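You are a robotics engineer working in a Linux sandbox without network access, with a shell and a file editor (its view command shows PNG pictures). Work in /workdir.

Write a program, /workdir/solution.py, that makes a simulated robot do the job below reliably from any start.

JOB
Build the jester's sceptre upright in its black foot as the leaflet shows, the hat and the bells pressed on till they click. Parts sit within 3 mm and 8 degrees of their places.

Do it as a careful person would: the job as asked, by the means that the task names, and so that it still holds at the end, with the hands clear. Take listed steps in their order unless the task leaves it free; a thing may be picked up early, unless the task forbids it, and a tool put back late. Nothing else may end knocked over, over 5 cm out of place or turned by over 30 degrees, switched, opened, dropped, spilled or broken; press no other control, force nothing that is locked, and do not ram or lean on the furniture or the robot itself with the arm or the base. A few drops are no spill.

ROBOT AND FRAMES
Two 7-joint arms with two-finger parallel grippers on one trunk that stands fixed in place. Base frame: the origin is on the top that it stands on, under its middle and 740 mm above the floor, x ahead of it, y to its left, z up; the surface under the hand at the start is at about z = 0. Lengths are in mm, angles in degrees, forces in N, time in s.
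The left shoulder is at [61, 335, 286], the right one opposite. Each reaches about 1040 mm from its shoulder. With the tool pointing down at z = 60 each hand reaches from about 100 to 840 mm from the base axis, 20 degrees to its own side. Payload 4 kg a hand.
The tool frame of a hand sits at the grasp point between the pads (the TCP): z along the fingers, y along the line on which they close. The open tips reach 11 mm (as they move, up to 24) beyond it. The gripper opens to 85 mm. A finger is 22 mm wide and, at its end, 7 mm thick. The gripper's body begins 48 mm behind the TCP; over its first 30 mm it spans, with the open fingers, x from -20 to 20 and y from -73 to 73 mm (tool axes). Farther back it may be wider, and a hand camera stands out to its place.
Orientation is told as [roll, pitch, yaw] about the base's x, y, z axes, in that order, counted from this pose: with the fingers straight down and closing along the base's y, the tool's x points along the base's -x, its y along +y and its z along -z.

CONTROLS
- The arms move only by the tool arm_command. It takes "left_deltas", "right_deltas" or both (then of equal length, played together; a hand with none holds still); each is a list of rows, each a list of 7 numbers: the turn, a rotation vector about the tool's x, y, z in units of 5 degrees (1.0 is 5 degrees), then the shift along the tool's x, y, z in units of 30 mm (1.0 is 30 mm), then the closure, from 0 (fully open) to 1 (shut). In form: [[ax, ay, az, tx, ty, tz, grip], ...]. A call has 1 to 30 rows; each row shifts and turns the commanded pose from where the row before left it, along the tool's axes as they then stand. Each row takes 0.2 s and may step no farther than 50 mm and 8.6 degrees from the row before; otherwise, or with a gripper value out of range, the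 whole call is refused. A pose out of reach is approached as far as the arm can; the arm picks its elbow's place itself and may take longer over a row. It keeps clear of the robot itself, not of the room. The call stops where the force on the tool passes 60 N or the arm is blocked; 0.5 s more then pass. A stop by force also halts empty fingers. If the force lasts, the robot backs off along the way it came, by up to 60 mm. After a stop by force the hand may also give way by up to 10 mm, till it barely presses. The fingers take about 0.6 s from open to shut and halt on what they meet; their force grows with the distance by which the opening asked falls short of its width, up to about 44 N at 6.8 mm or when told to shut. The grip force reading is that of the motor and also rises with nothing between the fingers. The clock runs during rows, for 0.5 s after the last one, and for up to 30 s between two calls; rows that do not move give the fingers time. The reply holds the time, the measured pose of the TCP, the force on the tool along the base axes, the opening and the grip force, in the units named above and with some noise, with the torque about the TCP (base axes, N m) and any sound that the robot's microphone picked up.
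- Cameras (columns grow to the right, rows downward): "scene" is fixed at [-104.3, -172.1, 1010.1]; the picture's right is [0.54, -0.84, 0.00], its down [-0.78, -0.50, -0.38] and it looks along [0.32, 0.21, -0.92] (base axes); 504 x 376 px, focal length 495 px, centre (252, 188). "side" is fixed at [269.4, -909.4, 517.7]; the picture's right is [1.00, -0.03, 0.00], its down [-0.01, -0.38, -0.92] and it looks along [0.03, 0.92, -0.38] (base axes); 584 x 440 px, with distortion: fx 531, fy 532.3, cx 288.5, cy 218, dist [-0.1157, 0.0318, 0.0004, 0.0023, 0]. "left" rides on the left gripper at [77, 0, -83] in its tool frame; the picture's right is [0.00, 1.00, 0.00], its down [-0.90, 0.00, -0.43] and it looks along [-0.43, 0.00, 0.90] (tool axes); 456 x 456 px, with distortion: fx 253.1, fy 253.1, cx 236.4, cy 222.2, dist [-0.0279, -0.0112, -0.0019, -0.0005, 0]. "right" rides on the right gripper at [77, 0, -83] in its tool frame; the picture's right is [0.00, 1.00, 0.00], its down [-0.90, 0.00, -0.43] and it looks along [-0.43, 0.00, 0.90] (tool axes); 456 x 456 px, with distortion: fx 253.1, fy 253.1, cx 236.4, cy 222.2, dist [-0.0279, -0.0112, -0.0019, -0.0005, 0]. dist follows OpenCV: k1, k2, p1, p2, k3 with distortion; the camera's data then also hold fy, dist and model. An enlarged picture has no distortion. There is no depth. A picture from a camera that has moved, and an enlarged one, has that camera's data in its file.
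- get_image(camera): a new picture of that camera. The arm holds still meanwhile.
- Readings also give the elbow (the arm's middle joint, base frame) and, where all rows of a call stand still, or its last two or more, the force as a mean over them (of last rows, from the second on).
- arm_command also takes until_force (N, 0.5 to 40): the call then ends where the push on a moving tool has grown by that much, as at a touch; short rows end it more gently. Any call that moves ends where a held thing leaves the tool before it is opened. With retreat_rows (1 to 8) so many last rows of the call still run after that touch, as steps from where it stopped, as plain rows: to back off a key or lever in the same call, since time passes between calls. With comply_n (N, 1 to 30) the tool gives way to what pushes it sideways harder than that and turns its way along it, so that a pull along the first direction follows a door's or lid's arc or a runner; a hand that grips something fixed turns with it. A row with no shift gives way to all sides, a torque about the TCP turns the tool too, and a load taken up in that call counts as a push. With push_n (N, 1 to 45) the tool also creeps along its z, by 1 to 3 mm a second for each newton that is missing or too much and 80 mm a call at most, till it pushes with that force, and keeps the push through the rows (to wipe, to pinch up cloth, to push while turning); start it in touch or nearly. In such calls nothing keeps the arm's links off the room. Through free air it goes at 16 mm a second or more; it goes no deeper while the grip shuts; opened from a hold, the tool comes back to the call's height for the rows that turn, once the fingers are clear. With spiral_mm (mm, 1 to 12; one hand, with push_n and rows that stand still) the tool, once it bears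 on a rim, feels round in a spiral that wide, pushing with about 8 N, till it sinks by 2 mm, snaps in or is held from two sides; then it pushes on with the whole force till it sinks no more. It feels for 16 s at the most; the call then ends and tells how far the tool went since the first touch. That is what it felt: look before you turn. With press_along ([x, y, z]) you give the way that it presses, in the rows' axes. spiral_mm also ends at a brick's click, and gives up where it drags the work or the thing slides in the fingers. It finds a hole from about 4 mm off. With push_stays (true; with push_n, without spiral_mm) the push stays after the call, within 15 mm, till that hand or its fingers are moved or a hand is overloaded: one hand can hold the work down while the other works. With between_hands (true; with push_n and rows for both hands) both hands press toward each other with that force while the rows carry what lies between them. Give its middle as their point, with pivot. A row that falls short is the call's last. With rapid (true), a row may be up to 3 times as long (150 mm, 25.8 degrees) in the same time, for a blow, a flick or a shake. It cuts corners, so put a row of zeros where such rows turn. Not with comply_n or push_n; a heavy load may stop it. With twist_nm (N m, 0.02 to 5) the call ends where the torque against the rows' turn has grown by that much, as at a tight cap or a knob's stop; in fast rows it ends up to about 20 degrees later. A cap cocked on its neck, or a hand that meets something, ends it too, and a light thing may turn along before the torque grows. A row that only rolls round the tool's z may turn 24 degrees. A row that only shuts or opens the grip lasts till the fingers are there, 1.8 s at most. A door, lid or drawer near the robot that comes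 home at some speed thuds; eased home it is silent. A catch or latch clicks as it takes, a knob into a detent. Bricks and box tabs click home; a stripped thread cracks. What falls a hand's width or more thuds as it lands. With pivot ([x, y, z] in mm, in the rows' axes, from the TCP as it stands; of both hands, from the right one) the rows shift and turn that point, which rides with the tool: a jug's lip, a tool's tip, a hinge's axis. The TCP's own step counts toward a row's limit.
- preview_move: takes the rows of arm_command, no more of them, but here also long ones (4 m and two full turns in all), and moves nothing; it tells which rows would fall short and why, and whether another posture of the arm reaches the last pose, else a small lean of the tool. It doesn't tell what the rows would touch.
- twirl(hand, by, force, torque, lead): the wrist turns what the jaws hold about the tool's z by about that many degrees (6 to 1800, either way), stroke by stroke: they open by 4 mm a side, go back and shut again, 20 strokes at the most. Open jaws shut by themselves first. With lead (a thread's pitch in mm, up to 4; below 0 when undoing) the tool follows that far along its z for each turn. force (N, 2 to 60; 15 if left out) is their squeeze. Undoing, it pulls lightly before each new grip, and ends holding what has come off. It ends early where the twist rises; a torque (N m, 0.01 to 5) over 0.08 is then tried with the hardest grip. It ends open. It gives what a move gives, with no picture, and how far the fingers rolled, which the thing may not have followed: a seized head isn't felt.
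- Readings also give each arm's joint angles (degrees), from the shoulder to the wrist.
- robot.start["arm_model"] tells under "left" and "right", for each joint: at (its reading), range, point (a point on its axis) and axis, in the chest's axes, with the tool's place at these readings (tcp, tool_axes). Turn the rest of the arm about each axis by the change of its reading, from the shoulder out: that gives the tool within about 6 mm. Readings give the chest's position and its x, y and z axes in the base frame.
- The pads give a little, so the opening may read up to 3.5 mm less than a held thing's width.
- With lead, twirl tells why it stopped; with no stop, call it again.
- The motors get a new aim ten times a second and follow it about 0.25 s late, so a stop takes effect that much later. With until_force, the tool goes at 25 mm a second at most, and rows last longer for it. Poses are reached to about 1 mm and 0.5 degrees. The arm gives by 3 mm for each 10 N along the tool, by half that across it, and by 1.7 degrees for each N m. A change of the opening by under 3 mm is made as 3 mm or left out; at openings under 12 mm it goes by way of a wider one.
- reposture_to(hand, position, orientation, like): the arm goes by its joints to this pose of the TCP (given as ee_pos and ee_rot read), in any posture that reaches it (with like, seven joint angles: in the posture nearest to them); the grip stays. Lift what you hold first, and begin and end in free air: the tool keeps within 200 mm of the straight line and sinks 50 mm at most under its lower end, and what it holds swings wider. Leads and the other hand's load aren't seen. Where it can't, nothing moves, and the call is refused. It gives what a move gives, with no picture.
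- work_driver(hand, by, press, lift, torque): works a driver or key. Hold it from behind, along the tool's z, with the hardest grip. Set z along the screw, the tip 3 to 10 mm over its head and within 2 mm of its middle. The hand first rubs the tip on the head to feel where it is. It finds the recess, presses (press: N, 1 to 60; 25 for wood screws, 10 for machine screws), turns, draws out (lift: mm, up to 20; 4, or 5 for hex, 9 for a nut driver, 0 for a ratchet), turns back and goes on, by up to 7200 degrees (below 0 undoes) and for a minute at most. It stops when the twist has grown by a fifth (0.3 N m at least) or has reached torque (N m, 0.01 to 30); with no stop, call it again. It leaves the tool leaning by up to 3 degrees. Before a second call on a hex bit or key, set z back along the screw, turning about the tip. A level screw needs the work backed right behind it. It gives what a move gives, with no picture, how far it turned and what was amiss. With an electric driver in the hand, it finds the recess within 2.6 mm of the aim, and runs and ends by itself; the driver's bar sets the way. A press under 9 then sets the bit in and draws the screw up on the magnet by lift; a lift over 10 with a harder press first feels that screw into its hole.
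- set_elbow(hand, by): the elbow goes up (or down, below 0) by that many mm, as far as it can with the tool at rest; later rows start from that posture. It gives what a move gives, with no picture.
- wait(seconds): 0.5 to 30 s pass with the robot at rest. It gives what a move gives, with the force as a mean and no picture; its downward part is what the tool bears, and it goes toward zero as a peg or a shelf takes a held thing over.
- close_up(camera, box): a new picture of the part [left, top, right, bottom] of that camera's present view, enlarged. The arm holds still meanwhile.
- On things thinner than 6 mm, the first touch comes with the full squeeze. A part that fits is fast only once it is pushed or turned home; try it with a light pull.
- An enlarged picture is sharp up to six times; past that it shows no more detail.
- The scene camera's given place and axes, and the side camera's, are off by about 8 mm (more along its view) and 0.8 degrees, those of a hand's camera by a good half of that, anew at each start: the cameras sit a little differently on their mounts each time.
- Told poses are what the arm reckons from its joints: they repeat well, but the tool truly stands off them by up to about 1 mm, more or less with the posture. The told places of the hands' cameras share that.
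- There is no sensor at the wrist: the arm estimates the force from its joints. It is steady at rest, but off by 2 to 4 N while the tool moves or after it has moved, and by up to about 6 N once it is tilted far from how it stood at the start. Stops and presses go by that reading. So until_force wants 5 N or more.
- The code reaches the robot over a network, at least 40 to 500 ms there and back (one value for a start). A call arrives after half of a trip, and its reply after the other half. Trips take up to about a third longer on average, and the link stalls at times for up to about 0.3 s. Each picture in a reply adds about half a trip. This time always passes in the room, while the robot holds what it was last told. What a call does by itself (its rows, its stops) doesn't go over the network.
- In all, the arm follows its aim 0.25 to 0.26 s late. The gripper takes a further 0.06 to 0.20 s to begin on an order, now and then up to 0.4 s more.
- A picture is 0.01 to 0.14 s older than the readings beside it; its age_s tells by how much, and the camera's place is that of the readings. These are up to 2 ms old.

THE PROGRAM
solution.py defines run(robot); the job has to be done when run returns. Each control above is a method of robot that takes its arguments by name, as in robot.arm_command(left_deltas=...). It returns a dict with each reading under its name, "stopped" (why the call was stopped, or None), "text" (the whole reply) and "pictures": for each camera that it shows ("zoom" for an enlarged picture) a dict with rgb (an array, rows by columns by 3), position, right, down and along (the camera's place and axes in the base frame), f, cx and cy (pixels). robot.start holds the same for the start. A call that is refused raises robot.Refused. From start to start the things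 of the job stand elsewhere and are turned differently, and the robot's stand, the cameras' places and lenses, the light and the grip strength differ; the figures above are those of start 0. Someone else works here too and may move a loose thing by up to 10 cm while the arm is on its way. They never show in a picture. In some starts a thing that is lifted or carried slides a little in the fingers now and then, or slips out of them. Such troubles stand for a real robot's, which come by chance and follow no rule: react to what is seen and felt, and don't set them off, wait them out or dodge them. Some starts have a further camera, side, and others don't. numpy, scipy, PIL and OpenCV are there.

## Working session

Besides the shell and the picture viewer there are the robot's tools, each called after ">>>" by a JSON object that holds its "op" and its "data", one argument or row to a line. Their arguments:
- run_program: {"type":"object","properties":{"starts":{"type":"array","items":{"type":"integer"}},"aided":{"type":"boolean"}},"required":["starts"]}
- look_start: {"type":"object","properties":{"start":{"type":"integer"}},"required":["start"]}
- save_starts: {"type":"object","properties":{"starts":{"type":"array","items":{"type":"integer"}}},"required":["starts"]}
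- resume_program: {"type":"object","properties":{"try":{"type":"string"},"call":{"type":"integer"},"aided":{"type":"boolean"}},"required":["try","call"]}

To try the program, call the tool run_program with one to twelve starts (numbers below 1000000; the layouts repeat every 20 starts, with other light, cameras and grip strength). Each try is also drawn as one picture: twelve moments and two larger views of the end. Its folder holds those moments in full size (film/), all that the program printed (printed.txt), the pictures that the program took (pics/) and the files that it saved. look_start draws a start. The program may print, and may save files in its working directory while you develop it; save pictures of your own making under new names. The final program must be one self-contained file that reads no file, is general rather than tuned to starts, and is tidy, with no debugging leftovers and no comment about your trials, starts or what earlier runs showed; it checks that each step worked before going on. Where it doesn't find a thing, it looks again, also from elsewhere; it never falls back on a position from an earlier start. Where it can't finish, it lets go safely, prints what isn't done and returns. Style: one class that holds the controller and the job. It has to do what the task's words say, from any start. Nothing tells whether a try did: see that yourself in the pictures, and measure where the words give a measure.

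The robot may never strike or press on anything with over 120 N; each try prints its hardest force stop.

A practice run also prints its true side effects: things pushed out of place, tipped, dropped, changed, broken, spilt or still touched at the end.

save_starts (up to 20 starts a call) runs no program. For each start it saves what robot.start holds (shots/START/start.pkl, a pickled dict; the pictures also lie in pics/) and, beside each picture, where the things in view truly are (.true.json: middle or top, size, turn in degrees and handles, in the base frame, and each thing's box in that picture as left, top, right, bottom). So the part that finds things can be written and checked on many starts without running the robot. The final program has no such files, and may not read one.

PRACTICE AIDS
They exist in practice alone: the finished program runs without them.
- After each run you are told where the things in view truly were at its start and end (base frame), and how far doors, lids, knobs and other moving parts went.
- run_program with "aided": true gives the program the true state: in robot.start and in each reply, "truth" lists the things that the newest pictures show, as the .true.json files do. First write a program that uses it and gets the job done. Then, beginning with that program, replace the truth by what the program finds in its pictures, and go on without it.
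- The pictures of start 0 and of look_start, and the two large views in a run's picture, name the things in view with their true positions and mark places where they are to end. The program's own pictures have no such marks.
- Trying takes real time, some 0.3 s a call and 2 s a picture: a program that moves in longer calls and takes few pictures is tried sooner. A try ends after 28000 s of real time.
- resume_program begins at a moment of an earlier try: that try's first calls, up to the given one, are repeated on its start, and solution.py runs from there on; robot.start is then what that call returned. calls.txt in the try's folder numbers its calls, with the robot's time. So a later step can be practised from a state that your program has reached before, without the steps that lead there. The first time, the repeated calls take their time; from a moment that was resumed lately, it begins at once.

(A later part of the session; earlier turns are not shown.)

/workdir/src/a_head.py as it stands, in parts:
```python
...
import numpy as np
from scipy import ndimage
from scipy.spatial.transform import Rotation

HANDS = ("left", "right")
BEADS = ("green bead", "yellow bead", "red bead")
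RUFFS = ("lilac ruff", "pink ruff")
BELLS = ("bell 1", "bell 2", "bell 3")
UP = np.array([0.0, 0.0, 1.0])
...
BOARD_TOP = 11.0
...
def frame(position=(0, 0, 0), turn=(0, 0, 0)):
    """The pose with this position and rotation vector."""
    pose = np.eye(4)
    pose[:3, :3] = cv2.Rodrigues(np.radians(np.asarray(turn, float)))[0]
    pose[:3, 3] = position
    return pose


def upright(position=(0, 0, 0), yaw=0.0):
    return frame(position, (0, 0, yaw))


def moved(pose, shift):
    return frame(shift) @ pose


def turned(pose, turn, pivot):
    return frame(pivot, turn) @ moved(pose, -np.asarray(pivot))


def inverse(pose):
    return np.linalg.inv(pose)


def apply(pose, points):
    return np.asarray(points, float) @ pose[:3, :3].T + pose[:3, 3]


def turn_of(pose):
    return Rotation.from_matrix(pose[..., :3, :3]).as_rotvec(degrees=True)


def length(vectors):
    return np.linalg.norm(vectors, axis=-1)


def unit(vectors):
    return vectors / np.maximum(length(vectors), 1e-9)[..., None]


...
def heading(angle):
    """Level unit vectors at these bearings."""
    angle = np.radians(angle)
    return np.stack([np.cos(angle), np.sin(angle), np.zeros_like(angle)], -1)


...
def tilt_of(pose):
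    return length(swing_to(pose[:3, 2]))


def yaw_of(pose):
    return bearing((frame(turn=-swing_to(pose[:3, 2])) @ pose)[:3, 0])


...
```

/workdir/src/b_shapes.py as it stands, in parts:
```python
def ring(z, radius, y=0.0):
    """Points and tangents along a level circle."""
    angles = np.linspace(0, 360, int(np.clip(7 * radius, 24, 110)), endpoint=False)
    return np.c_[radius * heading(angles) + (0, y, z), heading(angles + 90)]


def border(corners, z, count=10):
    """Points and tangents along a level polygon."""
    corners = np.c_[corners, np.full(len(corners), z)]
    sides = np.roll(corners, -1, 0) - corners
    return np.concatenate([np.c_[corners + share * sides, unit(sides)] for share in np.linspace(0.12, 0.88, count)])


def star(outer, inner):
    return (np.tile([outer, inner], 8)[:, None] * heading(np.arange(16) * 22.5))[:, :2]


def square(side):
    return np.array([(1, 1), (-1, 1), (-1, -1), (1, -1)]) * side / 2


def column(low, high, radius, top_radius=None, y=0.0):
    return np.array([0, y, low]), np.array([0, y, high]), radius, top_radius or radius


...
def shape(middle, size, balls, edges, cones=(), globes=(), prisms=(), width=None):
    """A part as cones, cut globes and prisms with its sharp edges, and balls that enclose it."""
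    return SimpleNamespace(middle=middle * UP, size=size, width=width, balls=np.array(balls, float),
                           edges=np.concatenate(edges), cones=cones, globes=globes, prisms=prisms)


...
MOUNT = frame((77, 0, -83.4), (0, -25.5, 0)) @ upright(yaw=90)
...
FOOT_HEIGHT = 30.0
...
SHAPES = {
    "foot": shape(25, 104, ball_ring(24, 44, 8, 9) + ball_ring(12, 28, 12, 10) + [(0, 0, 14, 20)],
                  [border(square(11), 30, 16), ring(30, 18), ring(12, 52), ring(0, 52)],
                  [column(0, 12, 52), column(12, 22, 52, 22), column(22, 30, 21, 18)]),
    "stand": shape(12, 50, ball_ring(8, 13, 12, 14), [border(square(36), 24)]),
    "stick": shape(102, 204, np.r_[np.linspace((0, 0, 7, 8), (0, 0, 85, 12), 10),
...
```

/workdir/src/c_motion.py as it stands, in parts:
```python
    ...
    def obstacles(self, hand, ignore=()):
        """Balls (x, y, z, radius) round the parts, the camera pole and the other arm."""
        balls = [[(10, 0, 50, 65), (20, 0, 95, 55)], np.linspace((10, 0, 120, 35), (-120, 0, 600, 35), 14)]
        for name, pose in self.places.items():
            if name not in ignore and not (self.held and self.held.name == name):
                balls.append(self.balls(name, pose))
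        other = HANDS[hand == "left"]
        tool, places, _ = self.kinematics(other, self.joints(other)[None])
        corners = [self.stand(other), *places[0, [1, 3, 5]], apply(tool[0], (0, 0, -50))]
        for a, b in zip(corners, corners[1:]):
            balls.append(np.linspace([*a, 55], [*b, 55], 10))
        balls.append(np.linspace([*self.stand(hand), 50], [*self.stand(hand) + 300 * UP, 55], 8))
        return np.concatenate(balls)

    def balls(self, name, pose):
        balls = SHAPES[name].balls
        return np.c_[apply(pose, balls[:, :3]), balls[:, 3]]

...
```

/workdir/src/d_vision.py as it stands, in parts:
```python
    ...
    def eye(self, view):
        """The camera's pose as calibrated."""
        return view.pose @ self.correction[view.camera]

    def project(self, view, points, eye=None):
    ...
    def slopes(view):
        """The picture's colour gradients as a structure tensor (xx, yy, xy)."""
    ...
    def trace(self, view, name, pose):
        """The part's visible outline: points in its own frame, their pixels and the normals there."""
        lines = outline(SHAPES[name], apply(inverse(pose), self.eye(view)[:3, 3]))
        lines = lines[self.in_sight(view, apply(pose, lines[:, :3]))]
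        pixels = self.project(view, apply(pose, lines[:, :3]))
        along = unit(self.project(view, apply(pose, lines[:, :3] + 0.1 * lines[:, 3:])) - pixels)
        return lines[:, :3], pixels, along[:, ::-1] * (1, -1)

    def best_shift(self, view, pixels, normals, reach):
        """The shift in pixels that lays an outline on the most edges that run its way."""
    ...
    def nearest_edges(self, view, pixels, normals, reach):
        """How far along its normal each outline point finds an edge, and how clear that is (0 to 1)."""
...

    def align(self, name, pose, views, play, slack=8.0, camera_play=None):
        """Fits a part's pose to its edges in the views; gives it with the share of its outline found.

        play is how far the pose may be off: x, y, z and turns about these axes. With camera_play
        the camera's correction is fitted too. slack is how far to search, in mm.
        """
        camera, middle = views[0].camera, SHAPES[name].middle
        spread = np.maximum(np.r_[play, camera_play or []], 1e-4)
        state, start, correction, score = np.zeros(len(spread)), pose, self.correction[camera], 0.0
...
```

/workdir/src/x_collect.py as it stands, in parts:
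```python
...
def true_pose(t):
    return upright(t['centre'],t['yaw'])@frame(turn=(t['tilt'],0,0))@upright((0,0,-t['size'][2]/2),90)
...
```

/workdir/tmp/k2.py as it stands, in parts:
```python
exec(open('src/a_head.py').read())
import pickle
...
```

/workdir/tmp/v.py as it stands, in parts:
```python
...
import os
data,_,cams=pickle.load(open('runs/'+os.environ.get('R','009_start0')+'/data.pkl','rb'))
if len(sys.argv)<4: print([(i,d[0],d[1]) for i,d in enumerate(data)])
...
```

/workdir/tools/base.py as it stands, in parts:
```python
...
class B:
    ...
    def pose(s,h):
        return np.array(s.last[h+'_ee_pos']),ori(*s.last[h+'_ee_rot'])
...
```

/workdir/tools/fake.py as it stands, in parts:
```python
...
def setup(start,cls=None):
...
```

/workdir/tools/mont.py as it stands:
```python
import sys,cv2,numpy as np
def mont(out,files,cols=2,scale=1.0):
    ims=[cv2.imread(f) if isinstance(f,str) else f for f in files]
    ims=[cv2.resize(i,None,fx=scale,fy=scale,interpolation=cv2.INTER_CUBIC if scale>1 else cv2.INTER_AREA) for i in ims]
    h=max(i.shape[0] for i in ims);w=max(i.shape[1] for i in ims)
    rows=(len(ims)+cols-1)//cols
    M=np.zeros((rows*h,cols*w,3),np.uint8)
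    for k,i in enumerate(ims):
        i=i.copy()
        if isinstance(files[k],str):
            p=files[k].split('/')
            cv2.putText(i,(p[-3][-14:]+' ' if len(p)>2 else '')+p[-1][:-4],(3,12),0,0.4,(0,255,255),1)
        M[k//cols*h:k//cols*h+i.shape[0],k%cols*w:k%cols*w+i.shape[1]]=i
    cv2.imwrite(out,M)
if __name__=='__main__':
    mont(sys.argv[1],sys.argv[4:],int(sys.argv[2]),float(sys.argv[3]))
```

```bash
cd /workdir; export OMP_NUM_THREADS=1 OPENBLAS_NUM_THREADS=1
python3 - <<'E'
s=open('src/c_motion.py').read()
s=s.replace('''        for a, b in zip(corners, corners[1:]):
            balls.append(np.linspace([*a, 55], [*b, 55], 10))
''','''        if self.at_work != other:
            balls += [np.linspace([*a, 55], [*b, 55], 10) for a, b in zip(corners, corners[1:])]
''').replace("the camera pole and the other arm.","the camera pole and the other arm where it rests.")
open('src/c_motion.py','w').write(s)
E
cat > tools/off.py <<'E'
import os
exec(''.join(open(f'/workdir/src/{n}.py').read() for n in 'a_head b_shapes c_motion d_vision e_find f_job x_collect'.split() if os.path.exists(f'/workdir/src/{n}.py')));exec(open('/workdir/tools/fake.py').read())
import sys;sys.path.insert(0,'/workdir/tools')
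from mont import mont
np.set_printoptions(suppress=True,precision=2,linewidth=200)
RUNS=['009_start0']+[f'010_start{i}' for i in(1,2,3)]+[f'011_start{i}' for i in(5,7,9,11,12,13)]
def load(R,cal=True):
    data,_,cams=pickle.load(open(f'/workdir/runs/{R}/data.pkl','rb'))
    f,s=setup(int(R.split('start')[1])%20);s.cameras=cams
    if cal: s.correction,s.places['foot']=pickle.load(open(f'/workdir/tmp/cal_{R}.pkl','rb'))
    return s,data
def draw(s,v,items,label='',size=456):
    k=size/v.rgb.shape[1];im=v.rgb[...,::-1].astype(np.float32);im=np.clip(im*min(2,220/np.percentile(im,99)),0,255).astype(np.uint8)
    im=cv2.resize(im,None,fx=k,fy=k,interpolation=cv2.INTER_CUBIC)
    for n,P in items:
        for p in s.trace(v,n,P)[1]: cv2.circle(im,tuple(int(x) for x in np.round(((p+.5)*k-.5)*8)),7,(255,255,0),-1,cv2.LINE_AA,3)
    cv2.putText(im,label,(3,13),0,.45,(0,255,255),1);return im
def profile(items,rs,zs):
    """edge evidence for level circles over (z, r); items: (builder, view, pose)"""
    E=np.zeros((len(zs),len(rs)));a=np.arange(0,360,4.)
    for s,v,P in items:
        S=s.slopes(v)
        for i,z in enumerate(zs):
            pts=rs[:,None,None]*heading(a)+z*UP
            px=s.project(v,apply(P,pts));t=unit(s.project(v,apply(P,pts+.1*heading(a+90)))-px)
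            xx,yy,xy=np.moveaxis(cv2.remap(S,np.float32(px),None,cv2.INTER_LINEAR),2,0)
            ac=t[...,1]**2*xx+t[...,0]**2*yy-2*t[...,0]*t[...,1]*xy
            E[i]+=np.sqrt(np.sqrt(np.maximum(ac-2*(xx+yy-ac),0))).mean(1)
    return E/len(items)
def peaks(E,rs,zs,n=10):
    m=(E==ndimage.maximum_filter(E,(9,5)));i,j=np.nonzero(m);o=np.argsort(-E[i,j])[:n]
    return [(f'z{zs[i[k]]:.1f} r{rs[j[k]]:.2f} {E[i[k],j[k]]:.2f}') for k in o]
E
cat > tmp/c.py <<'E'
exec(open('tools/off.py').read())
SHAPES['socket']=shape(30,12,[(0,0,30,8)],[border(square(11),30,16)])
items=[];ims=[]
for R in RUNS:
    s,data=load(R,False);V=[d[2] for d in data if d[0]=='cal' and d[2].camera=='right'];F=s.places['foot'];t=time.time()
    P,sc=s.align('socket',F,V,(3,3,2,0,0,3),8,[4,4,4,.7,.7,.7])
    C=s.correction['right'];print(R,(P-F)[:3,3],round(yaw_of(P),1),round(sc,2),C[:3,3],turn_of(C),round(time.time()-t,1))
    items+=[(s,v,P) for v in V]
    if R==RUNS[1]: ims=[draw(s,v,[('foot',P)]) for v in V]
mont('tmp/a.png',ims,3)
rs=np.arange(14,56,.1);zs=np.arange(-2,33,.25)
print(peaks(profile(items,rs,zs),rs,zs,12))
E
python3 tmp/c.py
```

```text
009_start0 [ 0.47 -0.08  0.36] 0.2 0.39 [-1.8   2.21  2.7 ] [-0.76  0.04 -0.21] 0.3
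010_start1 [1.34 0.75 0.1 ] 0.0 0.52 [5.79 1.38 0.87] [ 0.13 -0.28 -0.27] 0.2
010_start2 [-0.14  0.5   0.32] 0.2 0.46 [ 1.28 -0.81  1.28] [0.01 0.1  0.  ] 0.2
010_start3 [-0.01  0.01  0.37] -0.2 0.44 [ 5.95 -0.43  1.36] [ 0.22  0.51 -0.14] 0.2
011_start5 [-0.39 -0.34  2.14] 0.2 0.47 [1.55 0.23 9.61] [0.18 0.46 0.02] 0.2
011_start7 [-0.57  0.33  0.54] -0.3 0.43 [ 5.57 -4.22  0.23] [ 0.81 -0.1   0.45] 0.2
011_start9 [ 0.29 -0.48  0.74] -0.0 0.51 [-3.9  -0.72  2.82] [-0.05  0.12 -0.27] 0.2
011_start11 [-0.1   0.45  0.48] 0.1 0.46 [-1.32 -3.2   0.68] [-0.04  0.18 -0.25] 0.2
011_start12 [ 0.44 -0.26  1.  ] -0.3 0.48 [-2.14 -3.71  2.83] [-0.22 -0.17  0.49] 0.2
011_start13 [-0.26 -0.91  0.16] -0.2 0.46 [1.73 3.84 2.62] [-0.38 -0.12 -0.  ] 0.2
['z13.0 r51.70 1.80', 'z28.0 r19.60 0.96', 'z20.2 r21.70 0.88', 'z6.2 r15.20 0.44', 'z5.5 r18.90 0.44', 'z13.5 r16.70 0.43', 'z10.0 r18.60 0.43', 'z0.5 r18.10 0.41', 'z7.0 r17.40 0.40', 'z8.2 r17.80 0.40', 'z5.0 r17.60 0.39', 'z-1.2 r16.30 0.38']
```

View /workdir/tmp/a.png

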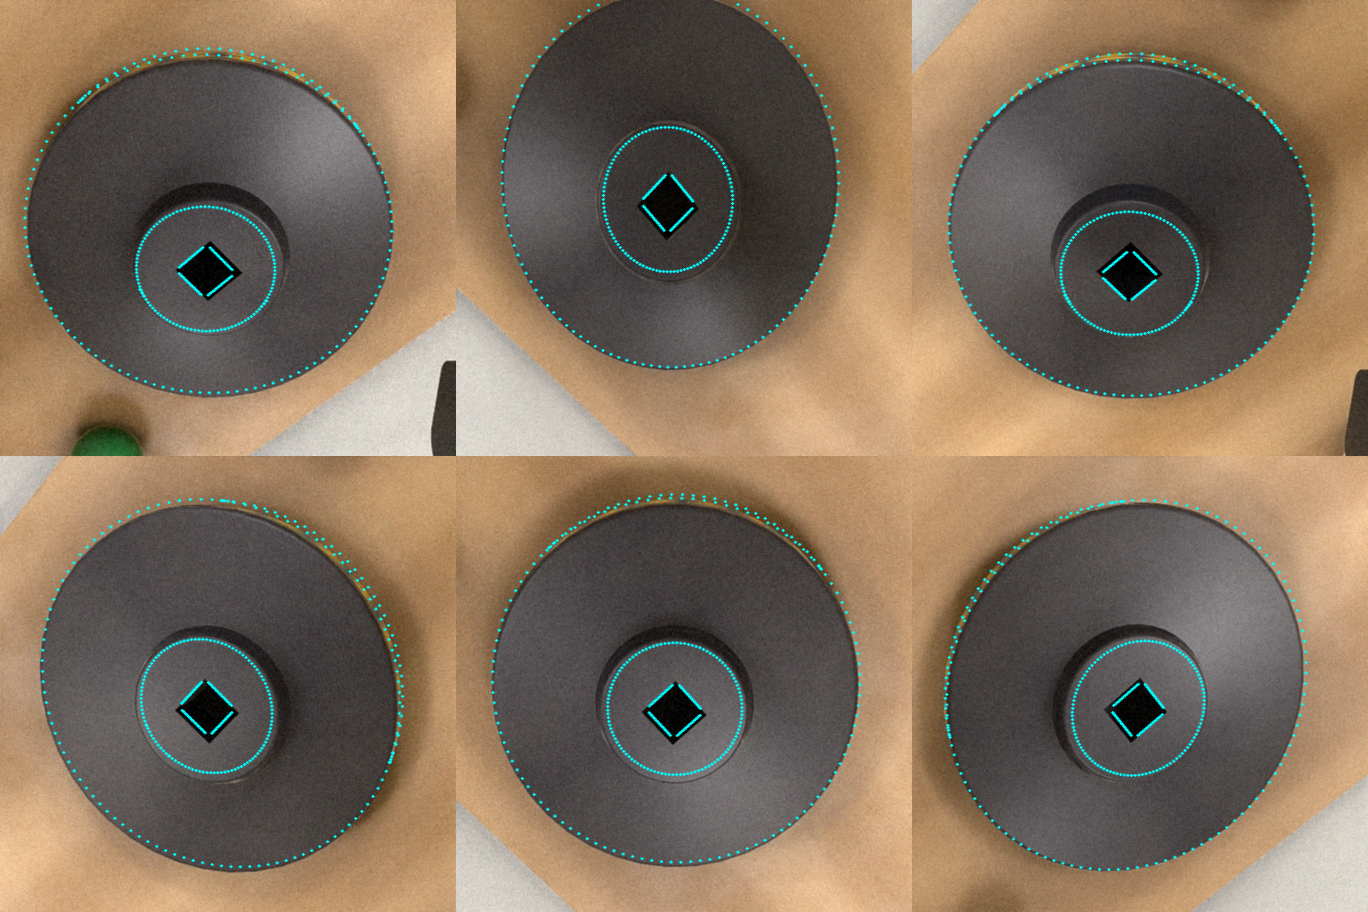

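```bash
cd /workdir; export OMP_NUM_THREADS=1 OPENBLAS_NUM_THREADS=1; cat > tmp/c.py <<'E'
exec(open('tools/off.py').read())
L=[]
for R in RUNS:
    s,data=load(R,False);L.append((R,s,[d[2] for d in data if d[0]=='cal' and d[2].camera=='right']))
for side in (12,12.3,12.9,13.2,12.6):
    SHAPES['socket']=shape(30,12,[(0,0,30,8)],[border(square(side),30,16)])
    items=[];S=[]
    for R,s,V in L:
        F=s.places['foot'];s.correction['right']=np.eye(4)
        P,sc=s.align('socket',F,V,(3,3,2,0,0,3),8,[4,4,4,.7,.7,.7])
        one=[s.align('socket',P,[v],(2,2,0,0,0,2),2) for v in V];S+=[o[1] for o in one]
        C=s.correction['right']
        if side==12.6:print(R,(P-F)[:3,3],round(yaw_of(P),1),round(sc,2),C[:3,3],turn_of(C),np.array([length((o[0]-P)[:3,3]) for o in one]))
        items+=[(s,v,o[0]) for v,o in zip(V,one)]
    res=[]
    for s,v,P in items:
        pts,px,nn=s.trace(v,'socket',P);o,c=s.nearest_edges(v,px,nn,4);sg=np.sign(((px-px.mean(0))*nn).sum(1));res.append((o*sg).mean()*length(P[:3,3]+30*UP-v.pose[:3,3])/v.focal[0])
    print(side,np.mean(S),'true side',side+2*np.mean(res))
rs=np.arange(14,56,.1);zs=np.arange(-2,33,.25)
print(peaks(profile(items,rs,zs),rs,zs,8))
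E
python3 tmp/c.py
```

```text
12 0.6494791666666667 true side 12.452792258093845
12.3 0.9997395833333333 true side 12.46833732739594
12.9 0.8578125 true side 12.523876286521674
13.2 0.5153645833333333 true side 12.58344289991941
009_start0 [0.46 0.09 0.93] 0.0 0.96 [-2.89  5.96  6.8 ] [0.04 0.23 0.13] [0.09 0.08 0.32 0.16 0.15 0.07]
010_start1 [ 1.05  0.72 -0.45] -0.3 0.91 [ 4.82  1.82 -0.83] [ 0.27 -0.15  0.26] [0.07 0.02 0.63 0.01 0.12 0.1 ]
010_start2 [-0.16  0.57 -0.3 ] 0.1 1.0 [ 1.26 -0.95 -1.79] [-0.18  0.09  0.11] [0.14 0.05 0.16 0.04 0.24 0.14]
010_start3 [ 0.31 -0.31  0.3 ] 0.1 0.98 [ 6.53 -2.14  0.09] [-0.22  0.67 -0.42] [0.1  0.03 0.25 0.12 0.27 0.22]
011_start5 [-0.47 -0.44  2.24] 0.1 1.0 [2.85 0.01 9.81] [0.1  0.37 0.09] [0.17 0.03 0.08 0.04 0.19 0.1 ]
011_start7 [-0.62 -0.69 -0.31] 0.3 0.73 [ 3.29 -5.7  -4.12] [ 0.35  0.55 -0.27] [1.04 1.4  0.04 1.07 0.02 0.09]
011_start9 [ 0.31 -0.36 -0.06] -0.1 0.99 [-4.07 -1.16 -0.45] [-0.32  0.1  -0.22] [0.12 0.04 0.22 0.   0.13 0.1 ]
011_start11 [-0.13  0.51 -0.23] -0.0 1.0 [-1.34 -3.4  -2.45] [-0.22  0.15 -0.09] [0.04 0.03 0.08 0.06 0.1  0.03]
011_start12 [ 0.47 -0.35  1.92] -0.1 0.99 [-2.1  -3.32  6.62] [ 0.07 -0.03  0.13] [0.12 0.05 0.04 0.02 0.19 0.16]
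011_start13 [-0.27 -0.91  0.15] -0.2 0.85 [1.68 4.89 3.15] [-0.37 -0.13 -0.01] [0.4  0.04 0.03 0.04 0.46 0.07]
12.6 0.996875 true side 12.496635550984632
['z14.5 r51.90 2.80', 'z29.0 r19.70 1.46', 'z22.2 r22.00 1.35', 'z4.5 r14.70 0.46', 'z9.8 r15.70 0.45', 'z12.8 r16.40 0.45', 'z4.2 r18.60 0.44', 'z-2.0 r17.10 0.42']
```

```bash
cd /workdir; export OMP_NUM_THREADS=1 OPENBLAS_NUM_THREADS=1; python3 - <<'E'
s=open('src/d_vision.py').read()
i=s.index("    def align(")
s=s[:i]+'''    def align(self, name, pose, views, play, slack=8.0, axes=np.eye(3)):
        """Fits a part's pose to its edges in the views; gives it with the share of its outline found.

        play is how far the pose may be off along and about the three axes, slack how far to search.
        """
        start, middle = pose, apply(pose, SHAPES[name].middle)
        spread, state, score = np.maximum(play, 1e-4), np.zeros(6), 0.0

        def unpack(values):
            shift, turn = np.reshape(values * spread, (2, 3)) @ axes.T
            return moved(turned(start, turn, middle), shift)

        def misses(values):
            placed = unpack(values)
            return np.concatenate([((self.project(view, apply(placed, points)) - goals) * normals).sum(1)
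                                   for view, points, goals, normals, _ in matches])

        for reach in (0, 10, 6, 4, 3, 2):
            matches = []
            for view in views:
                points, pixels, normals = self.trace(view, name, pose)
                if len(points) < 10:
                    continue
                if reach:
                    offsets, clarity = self.nearest_edges(view, pixels, normals, reach)
                    goals = pixels + offsets[:, None] * normals
                else:
                    scale = view.focal[0] / length(middle - self.eye(view)[:3, 3])
                    goals = pixels + self.best_shift(view, pixels, normals, np.clip(slack * scale, 2, 120))
                    clarity = np.ones(len(points))
                matches.append((view, points, goals, normals, clarity))
            if not matches:
                return start, 0.0
            clarity = np.concatenate([match[4] for match in matches])
            for _ in range(4):
                miss = misses(state)
                slope = np.transpose([(misses(state + nudge) - miss) / nudge.max() for nudge in np.diag(0.01 / spread)])
                weight = 0.2 * clarity / (1 + (miss / (0.4 * reach or 100)) ** 2) ** 2 / (reach or 20)
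                state -= np.linalg.solve(slope.T * weight @ slope + np.eye(6), slope.T @ (weight * miss) + state)
            score = np.mean((clarity > 0.25) & (np.abs(misses(state)) < 1.3))
            pose = unpack(state)
        return pose, score

    def calibrate_from(self, hand, views):
        """Finds how the hand's camera really sits, and the foot's place, from views of the foot."""
        socket, sightings = frame(FOOT_HEIGHT * UP), []
        for view in views:
            pose, score = self.align("foot", self.places["foot"], [view], (9, 9, 5, 0.5, 0.5, 3), 22)
            if score > 0.5:
                sightings.append((view.pose, inverse(self.eye(view)) @ pose @ socket))
        if len(sightings) < 3:
            raise RuntimeError(f"the {hand} camera does not see the foot")

        def unpack(values):
            return frame(values[:3], values[3:6]), upright((*values[6:8], BOARD_TOP), values[8])

        def misses(values):
            correction, foot = unpack(values)
            errors = np.array([inverse(foot @ socket) @ camera @ correction @ seen for camera, seen in sightings])
            return np.r_[(errors[:, :3, 3] / (0.4, 0.4, 0.7)).ravel(), (turn_of(errors) / (1, 1, 0.3)).ravel(),
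                         values[:3] / 5, values[3:6] / 0.3]

        best = optimize.least_squares(misses, np.r_[np.zeros(6), self.places["foot"][:2, 3], 0], loss="soft_l1")
        self.correction[hand], self.places["foot"] = unpack(best.x)
'''
open('src/d_vision.py','w').write(s)
s=open('src/a_head.py').read().replace("from scipy import ndimage\n","from scipy import ndimage, optimize\n")
open('src/a_head.py','w').write(s)
s=open('src/b_shapes.py').read()
s=s.replace("[border(square(11), 30, 16), ring(30, 18), ring(12, 52), ring(0, 52)]","[border(square(12.5), 30, 30), ring(29.2, 19.7), ring(22, 22), ring(14.2, 51.9)]")
s=s.replace("[column(0, 12, 52), column(12, 22, 52, 22), column(22, 30, 21, 18)]","[column(0, 14.2, 51.9), column(22, 29.2, 22, 19.7)]")
open('src/b_shapes.py','w').write(s)
E
cat > tmp/c.py <<'E'
exec(open('tools/off.py').read())
items=[]
for R in RUNS:
    s,data=load(R,False);F=s.places['foot']
    for h in HANDS:
        V=[d[2] for d in data if d[0]=='cal' and d[2].camera==h]
        if not V: continue
        s.places['foot']=moved(F,(8,-8,0));s.calibrate_from(h,V);P=s.places['foot'];C=s.correction[h]
        one=[s.align('foot',P,[v],(2,2,2,0,0,2),2) for v in V];items+=[(s,v,o[0]) for v,o in zip(V,one)]
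        print(R,(P-F)[:2,3],round(yaw_of(P),1),MOUNT[:3,:3]@C[:3,3],turn_of(C),np.array([length((o[0]-P)[:2,3]) for o in one]).round(1),np.array([(o[0]-P)[2,3] for o in one]).round(1),round(min(o[1] for o in one),2))
    pickle.dump((s.correction,s.places['foot']),open(f'tmp/cal_{R}.pkl','wb'))
rs=np.arange(14,56,.1);zs=np.arange(-2,33,.25)
print(peaks(profile(items,rs,zs),rs,zs,4))
E
python3 tmp/c.py | tr -s ' '
```

```text
009_start0 [-0.43 -1.4 ] 0.1 [-5.34 -3.25 2.04] [ 0.03 -0.25 -0.01] [0. 0.1 0.1 0.1 0.1 0.1] [ 0.4 -0.1 -0.4 0. 0.1 0.5] 0.87
009_start0 [0.47 0.03] 0.1 [-8.32 -2.57 4.37] [0.06 0.18 0.06] [0.2 0.2 0.1 0.2 0.3 0.1] [ 0.3 0.6 0.3 -0.1 -0.2 -0.3] 0.86
010_start1 [0.92 0.7 ] -0.2 [-1.55 4.77 -1.81] [ 0.31 -0.12 0.16] [0.2 0. 0.5 0.3 0.1 0.1] [-0.2 0.2 0.3 -0.1 -0.1 -0.8] 0.81
010_start2 [-0.15 0.58] 0.1 [ 1.31 1.31 -1.27] [-0.11 0.09 0.08] [0.1 0.2 0.2 0. 0.3 0.1] [-0. 0.2 0.1 -0.2 -0.1 0.2] 0.81
010_start3 [ 0.23 -0.33] 0.2 [1.6 6.76 1.14] [-0.14 0.6 -0.31] [0.1 0.2 0.3 0.2 0.3 0.2] [ 0.2 0.4 0.2 -0.1 -0.3 0.3] 0.84
011_start5 [-0.52 -0.43] 0.1 [-4.43 3.16 11.19] [0.15 0.29 0.08] [0.1 0.2 0.3 0.1 0.2 0.1] [0.1 0.3 0.5 0.3 0. 0.2] 0.81
011_start7 [-0.72 -0.38] -0.0 [ 7.71 5.44 -2.14] [0.31 0.02 0.05] [0.3 0.1 0.2 0.3 0.1 0.3] [ 0. 0.2 0.2 -0.1 -0.2 -0.3] 0.86
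011_start9 [ 0.25 -0.33] -0.1 [ 0.58 -3.92 0.38] [-0.19 0.06 -0.17] [0.1 0.3 0.2 0.2 0.2 0.2] [ 0.1 0.3 0.5 0. -0.2 -0.1] 0.83
011_start11 [-0.15 0.58] -0.0 [ 3.52 -1.19 -0.4 ] [-0.11 0.1 -0.04] [0.1 0.4 0.1 0.2 0.1 0.2] [-0.2 0.2 0.2 -0.1 -0.1 0.2] 0.89
011_start12 [ 0.47 -0.39] -0.0 [ 0.03 -2.11 9.24] [ 0.11 -0.02 0.09] [0.1 0. 0.2 0. 0.1 0.2] [ 0.2 0.4 0.3 0.1 0. -0. ] 0.82
011_start13 [-0.3 -0.87] -0.2 [-6.05 1.57 0.71] [-0.26 -0.08 -0.03] [0.4 0.1 0. 0.2 0.3 0.4] [-0. 0.2 0.2 0. -0. 0. ] 0.8
['z14.5 r51.90 2.82', 'z29.0 r19.70 1.48', 'z22.2 r22.00 1.35', 'z4.2 r14.70 0.45']
```

```bash
cd /workdir; export OMP_NUM_THREADS=1 OPENBLAS_NUM_THREADS=1; cat > tmp/d.py <<'E'
exec(open('tools/off.py').read())
K={'bead':[], 'head':[], 'bell':[], 'lilac':[], 'pink':[], 'hat':[],'stick':[]};ims=[];err={k:[] for k in K}
for R in RUNS[1:]:
    s,data=load(R)
    for n in ('stick',*BEADS,*RUFFS,'head','hat',*BELLS):
        D={d[0]:d for d in data if d[1]==n}
        if 'near' not in D: continue
        k=[k for k in K if k in n][0];T=true_pose(D['near'][3][n]);V=[D[t][2] for t in('top','slant','near') if t in D]
        P,sc=s.align(n,T,V,(3,3,3,*[3*(k in('hat','lilac','pink','stick'))]*3),4)
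        K[k]+=[(s,v,s.align(n,P,[v],(1,1,0,0,0,0),1)[0]) for v in V];err[k].append([*(P-T)[:3,3],sc])
        if R=='011_start11' and n not in BEADS[1:]+BELLS[1:]+RUFFS[1:] or R=='011_start12' and n=='hat': ims+=[draw(s,v,[(n,P)]) for v in V]
for k in K:
    e=np.array(err[k]);print(k,e.mean(0),e.std(0))
for k,r,z in (('bead',14,18),('head',23,40),('bell',10,17),('lilac',8,9),('pink',8,9),('hat',20,52)):
    rs=np.arange(1.5,r,.1);zs=np.arange(-2,z,.25);print(k,peaks(profile(K[k][:40],rs,zs),rs,zs,7))
mont('tmp/a.png',ims,4)
E
python3 tmp/d.py | tr -s ' '
```

```text
bead [ 0.03 -0.09 -0.1 0.71] [0.44 0.63 0.41 0.11]
head [-0.03 -0.12 -0.18 0.75] [0.49 0.52 0.34 0.07]
bell [-0.15 0.39 -0.51 0.61] [0.12 0.11 0.22 0.04]
lilac [ 0.12 -0.34 0.1 0.53] [0.53 0.6 0.38 0.02]
pink [ 0.18 -0.18 -0.04 0.55] [0.51 0.56 0.32 0.03]
hat [ 0.14 -0.38 -1.11 0.46] [0.59 0.85 0.54 0.1 ]
stick [-0.56 0.05 -0.25 0.81] [0.98 0.56 0.42 0.02]
bead ['z16.0 r4.40 3.95', 'z11.5 r12.70 2.62', 'z7.8 r13.00 2.45', 'z16.2 r10.20 2.15', 'z3.0 r4.40 2.06', 'z-1.2 r4.50 2.02', 'z6.2 r4.30 1.92']
head ['z38.0 r4.40 3.40', 'z25.8 r21.30 1.95', 'z19.5 r22.10 1.94', 'z3.5 r4.30 1.05', 'z1.0 r4.40 1.05', 'z8.0 r4.20 1.04', 'z24.2 r4.70 0.97']
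bell ['z7.5 r8.40 2.44', 'z12.8 r6.20 1.15', 'z3.8 r6.40 1.10', 'z2.0 r6.60 1.08', 'z10.0 r6.20 0.92', 'z8.0 r6.30 0.86', 'z-1.0 r1.50 0.83']
lilac ['z7.5 r4.30 3.85', 'z0.5 r4.40 2.59', 'z5.5 r1.80 0.61', 'z7.0 r7.40 0.17', 'z-2.0 r2.60 0.14']
pink ['z7.2 r4.30 3.60', 'z0.2 r4.40 2.14', 'z3.8 r2.90 1.07', 'z8.5 r2.20 0.23', 'z5.2 r7.90 0.16', 'z7.5 r6.40 0.15', 'z8.2 r7.70 0.14']
hat ['z44.5 r5.00 1.96', 'z44.2 r2.20 1.50', 'z0.2 r17.50 1.34', 'z49.2 r2.20 1.24', 'z13.0 r18.30 1.11', 'z18.5 r15.00 1.08', 'z28.0 r6.90 1.07']
```

View /workdir/tmp/a.png

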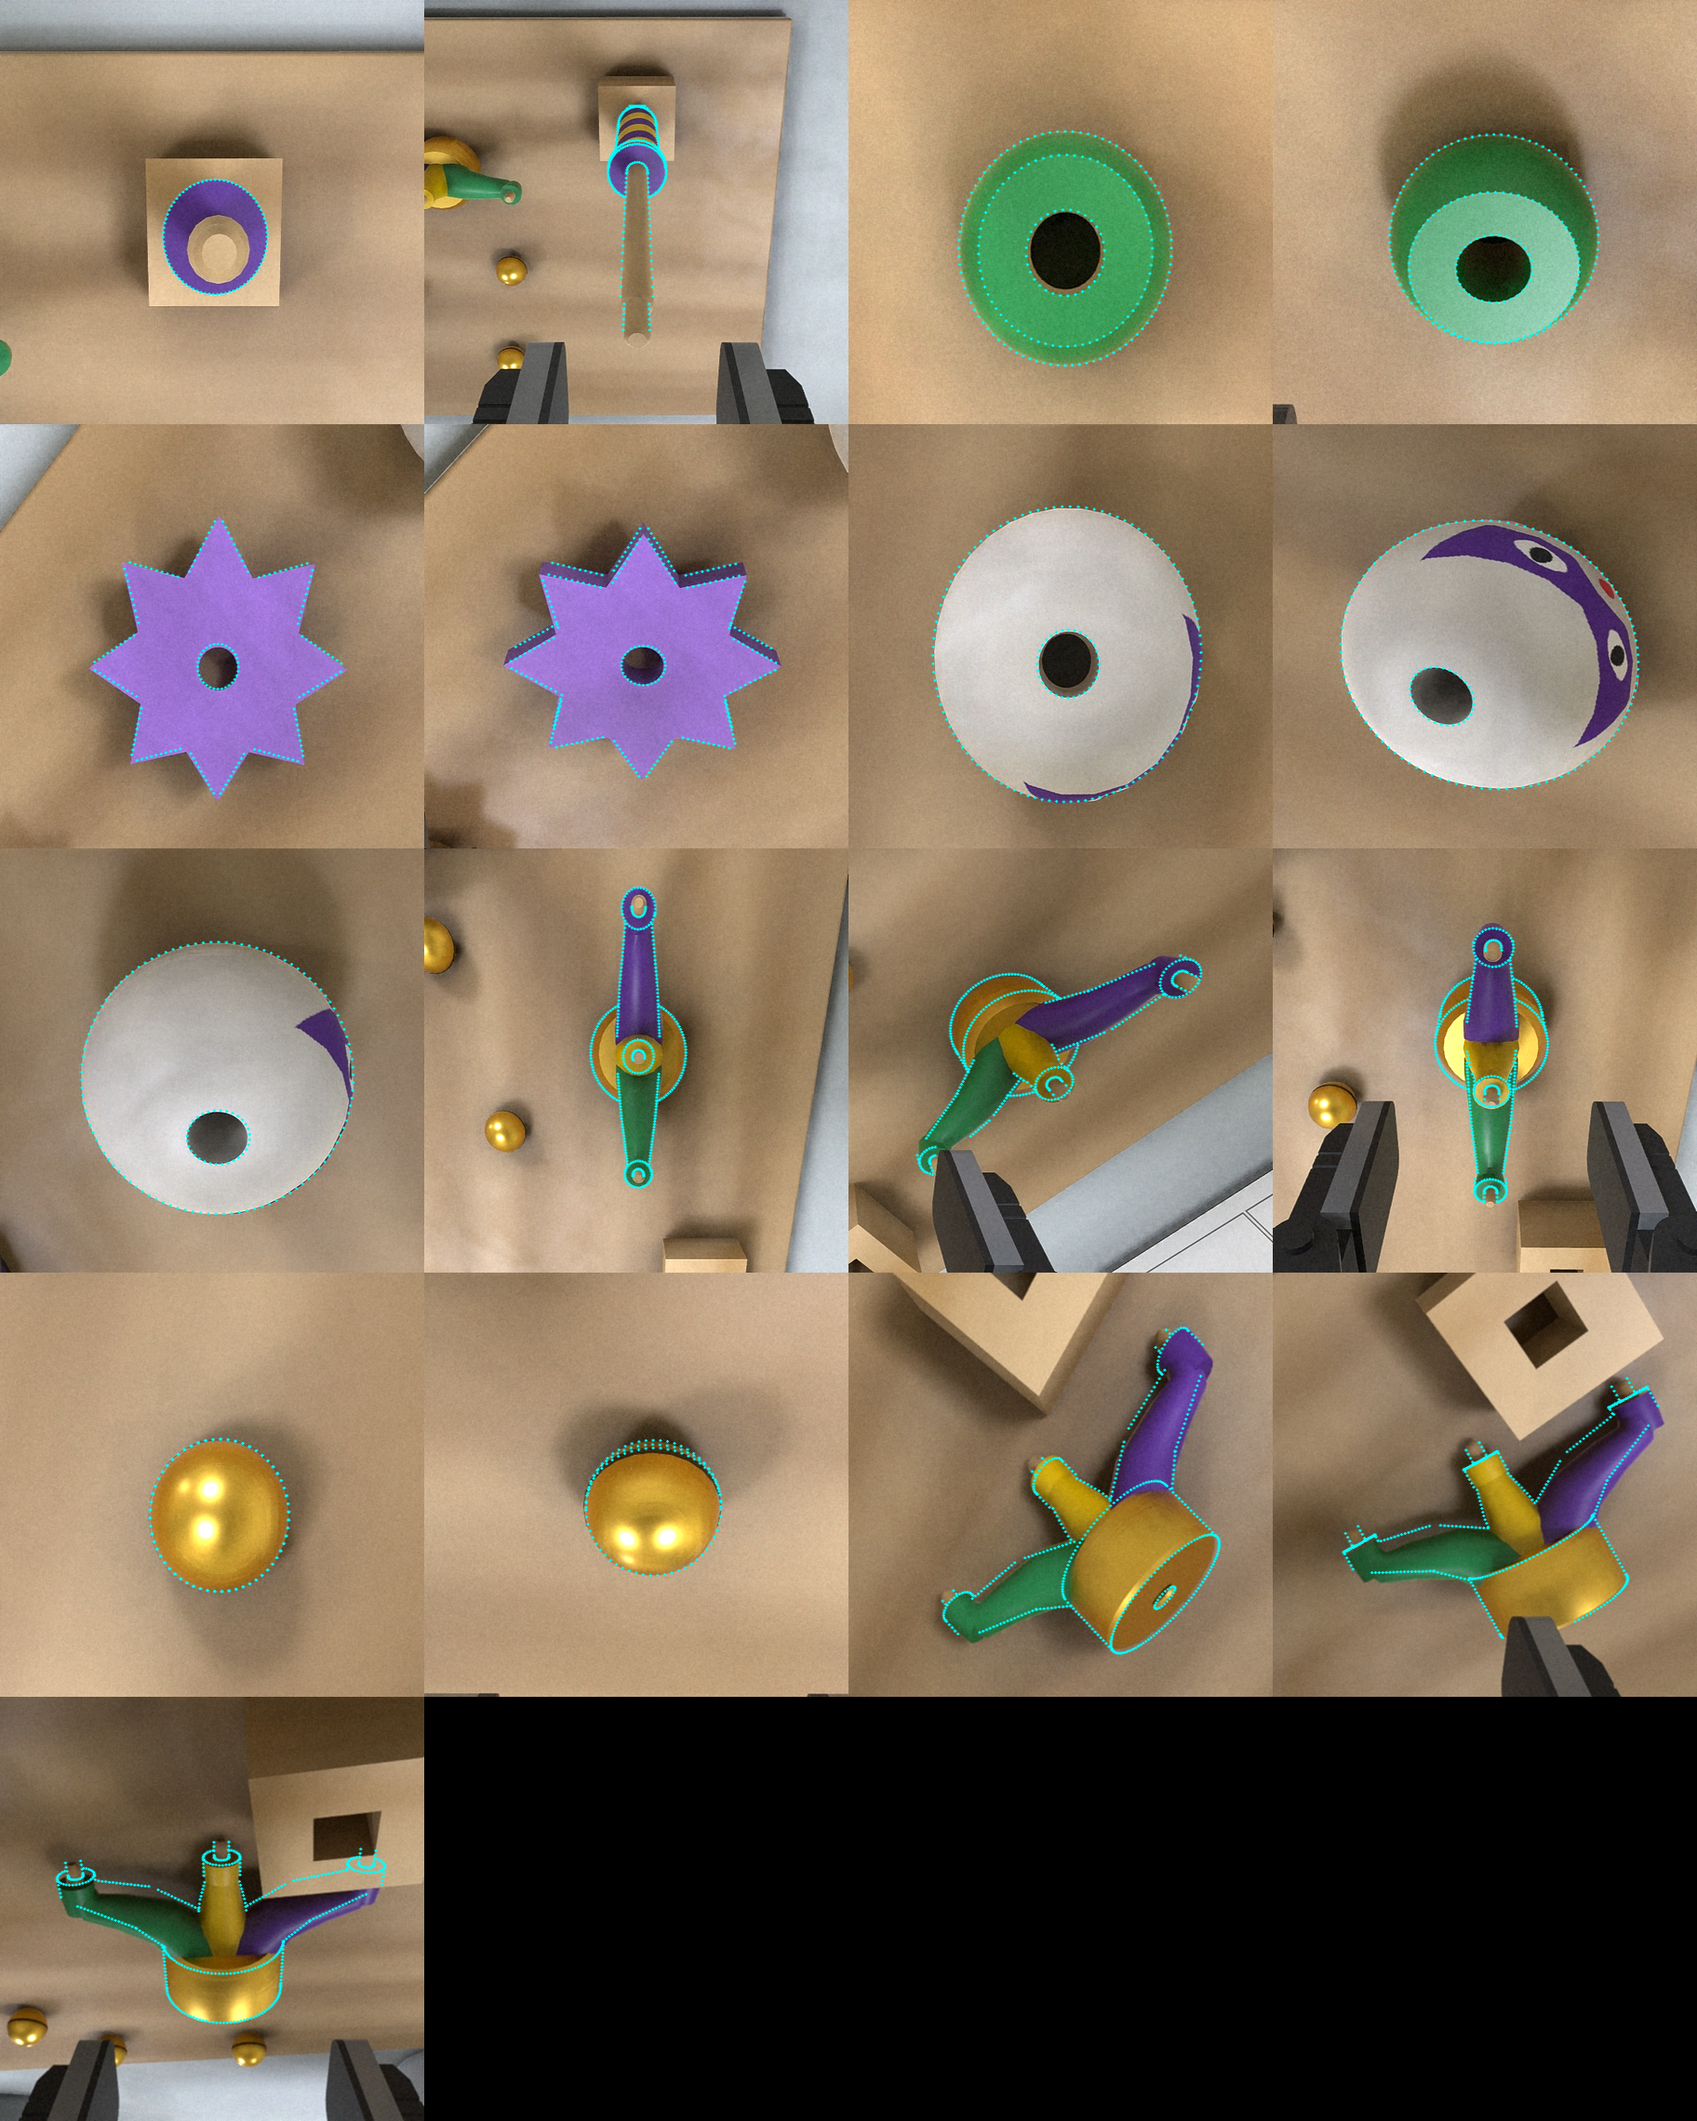

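```bash
cd /workdir; export OMP_NUM_THREADS=1 OPENBLAS_NUM_THREADS=1; cat > tmp/t.py <<'E'
exec(open('tools/off.py').read())
def hat(p):
    cones=[column(p['b0'],p['b1'],p['br']),column(14,p['m1'],p['mr0'],p['mr1']),column(p['m1'],44-p['ch'],p['mr1'],p['mr2'])]
    edges=[ring(p['b0'],p['br']),ring(0,p['ur']),ring(p['b1'],p['br']),ring(p['iz'],p['ir']),ring(0,p['hr'])]
    for y,top in((0,p['t0']),(p['py'],p['t1']),(-p['py'],p['t1'])):
        cones+=[column(top-p['ch'],top,p['cr'],y=y),column(top,top+p['ph'],p['pr'],y=y)];edges+=[ring(top,p['cr'],y),ring(top,p['pr'],y),ring(top+p['ph'],p['pr'],y)]
    for side in(-1,1):
        sp=np.array([(7,p['z0'],p['r0']),(20,p['z1'],p['r1']),(38,p['z2'],p['r2'])])*(side,1,1)
        cones+=[(np.r_[0,a[:2]],np.r_[0,b[:2]],a[2],b[2]) for a,b in zip(sp,sp[1:])]
    return shape(20,96,[(0,0,0,1)],edges,cones)
M={'hat':(hat,dict(b0=1,b1=17.5,br=18,ur=17,iz=18,ir=15,hr=3.4,m1=28,mr0=8,mr1=6.8,mr2=4.2,ch=6,t0=44.3,t1=40.3,py=40,cr=5,ph=5,pr=2.1,z0=16,r0=8.5,z1=25.5,r1=6.8,z2=33,r2=3.8)),
'lilac':(lambda p:shape(3.5,58,[(0,0,0,1)],[border(star(p['o'],p['i']),p['t']),border(star(p['o'],p['i']),0),ring(p['t'],p['h'])],prisms=[(star(p['o'],p['i']),0,p['t'])]),dict(o=29,i=19,t=7,h=4.35)),
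'bead':(lambda p:shape(8,26,[(0,0,0,1)],[ring(16,p['h']),ring(16,p['f'])],globes=[(p['c'],p['r'],0,16)]),dict(h=4.35,f=10.2,c=8,r=12.9)),
'head':(lambda p:shape(19,44,[(0,0,0,1)],[ring(38,p['h'])],globes=[(p['c'],p['r'],0,38)]),dict(h=4.35,c=19,r=21.8)),
'bell':(lambda p:shape(7,17,[(0,0,0,1)],[ring(p['z0'],p['r0']),ring(p['z1'],p['r1'])],globes=[(p['c'],p['r'],0,16)]),dict(c=7,r=8.4,z0=6.3,r0=8.5,z1=7.7,r1=8.5))}
M['pink']=(M['lilac'][0],dict(o=23,i=15,t=7,h=4.35))
for key in sys.argv[1:]:
    make,p=M[key];G=[]
    for R in RUNS:
        s,data=load(R)
        for n in [n for n in SHAPES if key in n][:1 if key=='bead' else 3]:
            D={d[0]:d for d in data if d[1]==n}
            if 'near' in D: G.append((s,true_pose(D['near'][3][n]),[D[t][2] for t in('top','slant','near') if t in D]))
    G=G[:7]
    for step in (.8,.4,.2,.1,.1) if key in('hat',) else (.3,.2,.1,.05,.05):
        SHAPES['x']=make(p);items=[]
        for s,T,V in G:
            if key in('bell','bead','head'):T[2,3]=11
            P,sc=s.align('x',T,V,(3,3,3*(key not in('bell','bead','head')),*[3*(key in('hat','lilac','pink'))]*3),4)
            items+=[(s,v,*s.align('x',P,[v],(1,1,0,0,0,0),1)) for v in V]
        def val(p):
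            SHAPES['x']=make(p);t=0
            for s,v,P,_ in items:
                _,px,nn=s.trace(v,'x',P);o,c=s.nearest_edges(v,px,nn,6);t+=np.mean(c*np.exp(-.5*(o/(.7+2.5*step))**2))
            return t
        best=val(p)
        for k in p:
            for d in(step,-step):
                good=False
                while (v:=val({**p,k:p[k]+d}))>best+1e-3: best=v;p[k]=round(p[k]+d,2);good=True
                if good:break
    print(key,p,np.mean([i[3] for i in items]),flush=True)
    if key=='hat':print([(round(i[2][2,3],1),round(tilt_of(i[2]),1)) for i in items[::3]])
E
(python3 tmp/t.py hat > tmp/o1 2>&1 & python3 tmp/t.py lilac pink bead head bell > tmp/o2 2>&1
cat > tmp/u.py <<'E'
exec(open('tools/off.py').read())
lon=np.arange(-100,100.1,.25);lat=np.arange(60,-30,-.25)
pts=21.8*(np.cos(np.radians(lat))[:,None,None]*heading(lon+180)+np.sin(np.radians(lat))[:,None,None]*UP)
A=0;W=0
for R in RUNS[1:]:
    s,data=load(R);D={d[0]:d for d in data if d[1]=='head'};v=D['slant'][2]
    P,_=s.align('head',true_pose(D['slant'][3]['head']),[v],(3,3,0,0,0,0),3)
    w=np.maximum((unit(pts)*unit(apply(inverse(P),s.eye(v)[:3,3])-pts-19*UP)).sum(2),0)[...,None]**2
    A=A+w*cv2.remap(v.rgb,np.float32(s.project(v,apply(P,pts+19*UP))),None,1);W=W+w
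im=np.clip(1.4*A/np.maximum(W,1e-6),0,255).astype(np.uint8)[...,::-1].copy()
for a in range(-90,100,10):cv2.line(im,((a+100)*4,0),((a+100)*4,6),(0,0,0));cv2.putText(im,str(a),((a+100)*4-8,18),0,.35,(0,0,0))
for a in range(-20,60,10):im[(60-a)*4,::4]=0;cv2.putText(im,str(a),(0,(60-a)*4),0,.35,(0,0,255))
s,data=load('011_start11');B=[cv2.resize(d[2].rgb[...,::-1],(400,400)) for d in data if d[1]=='bell 2' and d[0] in('near','held2')]
s,data=load('011_start5');C=[cv2.resize(d[2].rgb[...,::-1],(400,400)) for d in data if d[1]=='bell 1' and d[0] in('held0','held2')]
cv2.imwrite('tmp/a.png',np.vstack([im[:,:800],np.hstack(B),np.hstack(C)]))
E
python3 tmp/u.py; wait); cat tmp/o1 tmp/o2
```

```text
hat {'b0': 1, 'b1': 13.9, 'br': 17.9, 'ur': 16.8, 'iz': 18.1, 'ir': 14.9, 'hr': 4.2, 'm1': 26.1, 'mr0': 10.0, 'mr1': 6.7, 'mr2': 4.2, 'ch': 4.7, 't0': 44.1, 't1': 39.0, 'py': 39.9, 'cr': 4.9, 'ph': 4.3, 'pr': 2.2, 'z0': 18.4, 'r0': 9.0, 'z1': 26.1, 'r1': 6.4, 'z2': 31.5, 'r2': 4.0} 0.765977010491774
[(np.float64(33.1), np.float64(113.7)), (np.float64(11.3), np.float64(0.5)), (np.float64(11.1), np.float64(0.2)), (np.float64(33.5), np.float64(113.4)), (np.float64(11.8), np.float64(0.1)), (np.float64(32.8), np.float64(113.5)), (np.float64(33.3), np.float64(113.5))]
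lilac {'o': 29.15, 'i': 19.25, 't': 7, 'h': 4.3} 0.9923979383675136
pink {'o': 23.15, 'i': 15.3, 't': 6.95, 'h': 4.35} 0.9845302136241658
bead {'h': 4.45, 'f': 10.25, 'c': 7.9, 'r': 12.9} 0.9590773809523808
head {'h': 4.45, 'c': 19.2, 'r': 21.9} 0.9327525284825985
bell {'c': 7, 'r': 8.4, 'z0': 6.15, 'r0': 8.4, 'z1': 7.35, 'r1': 8.4} 0.946951161563044
```

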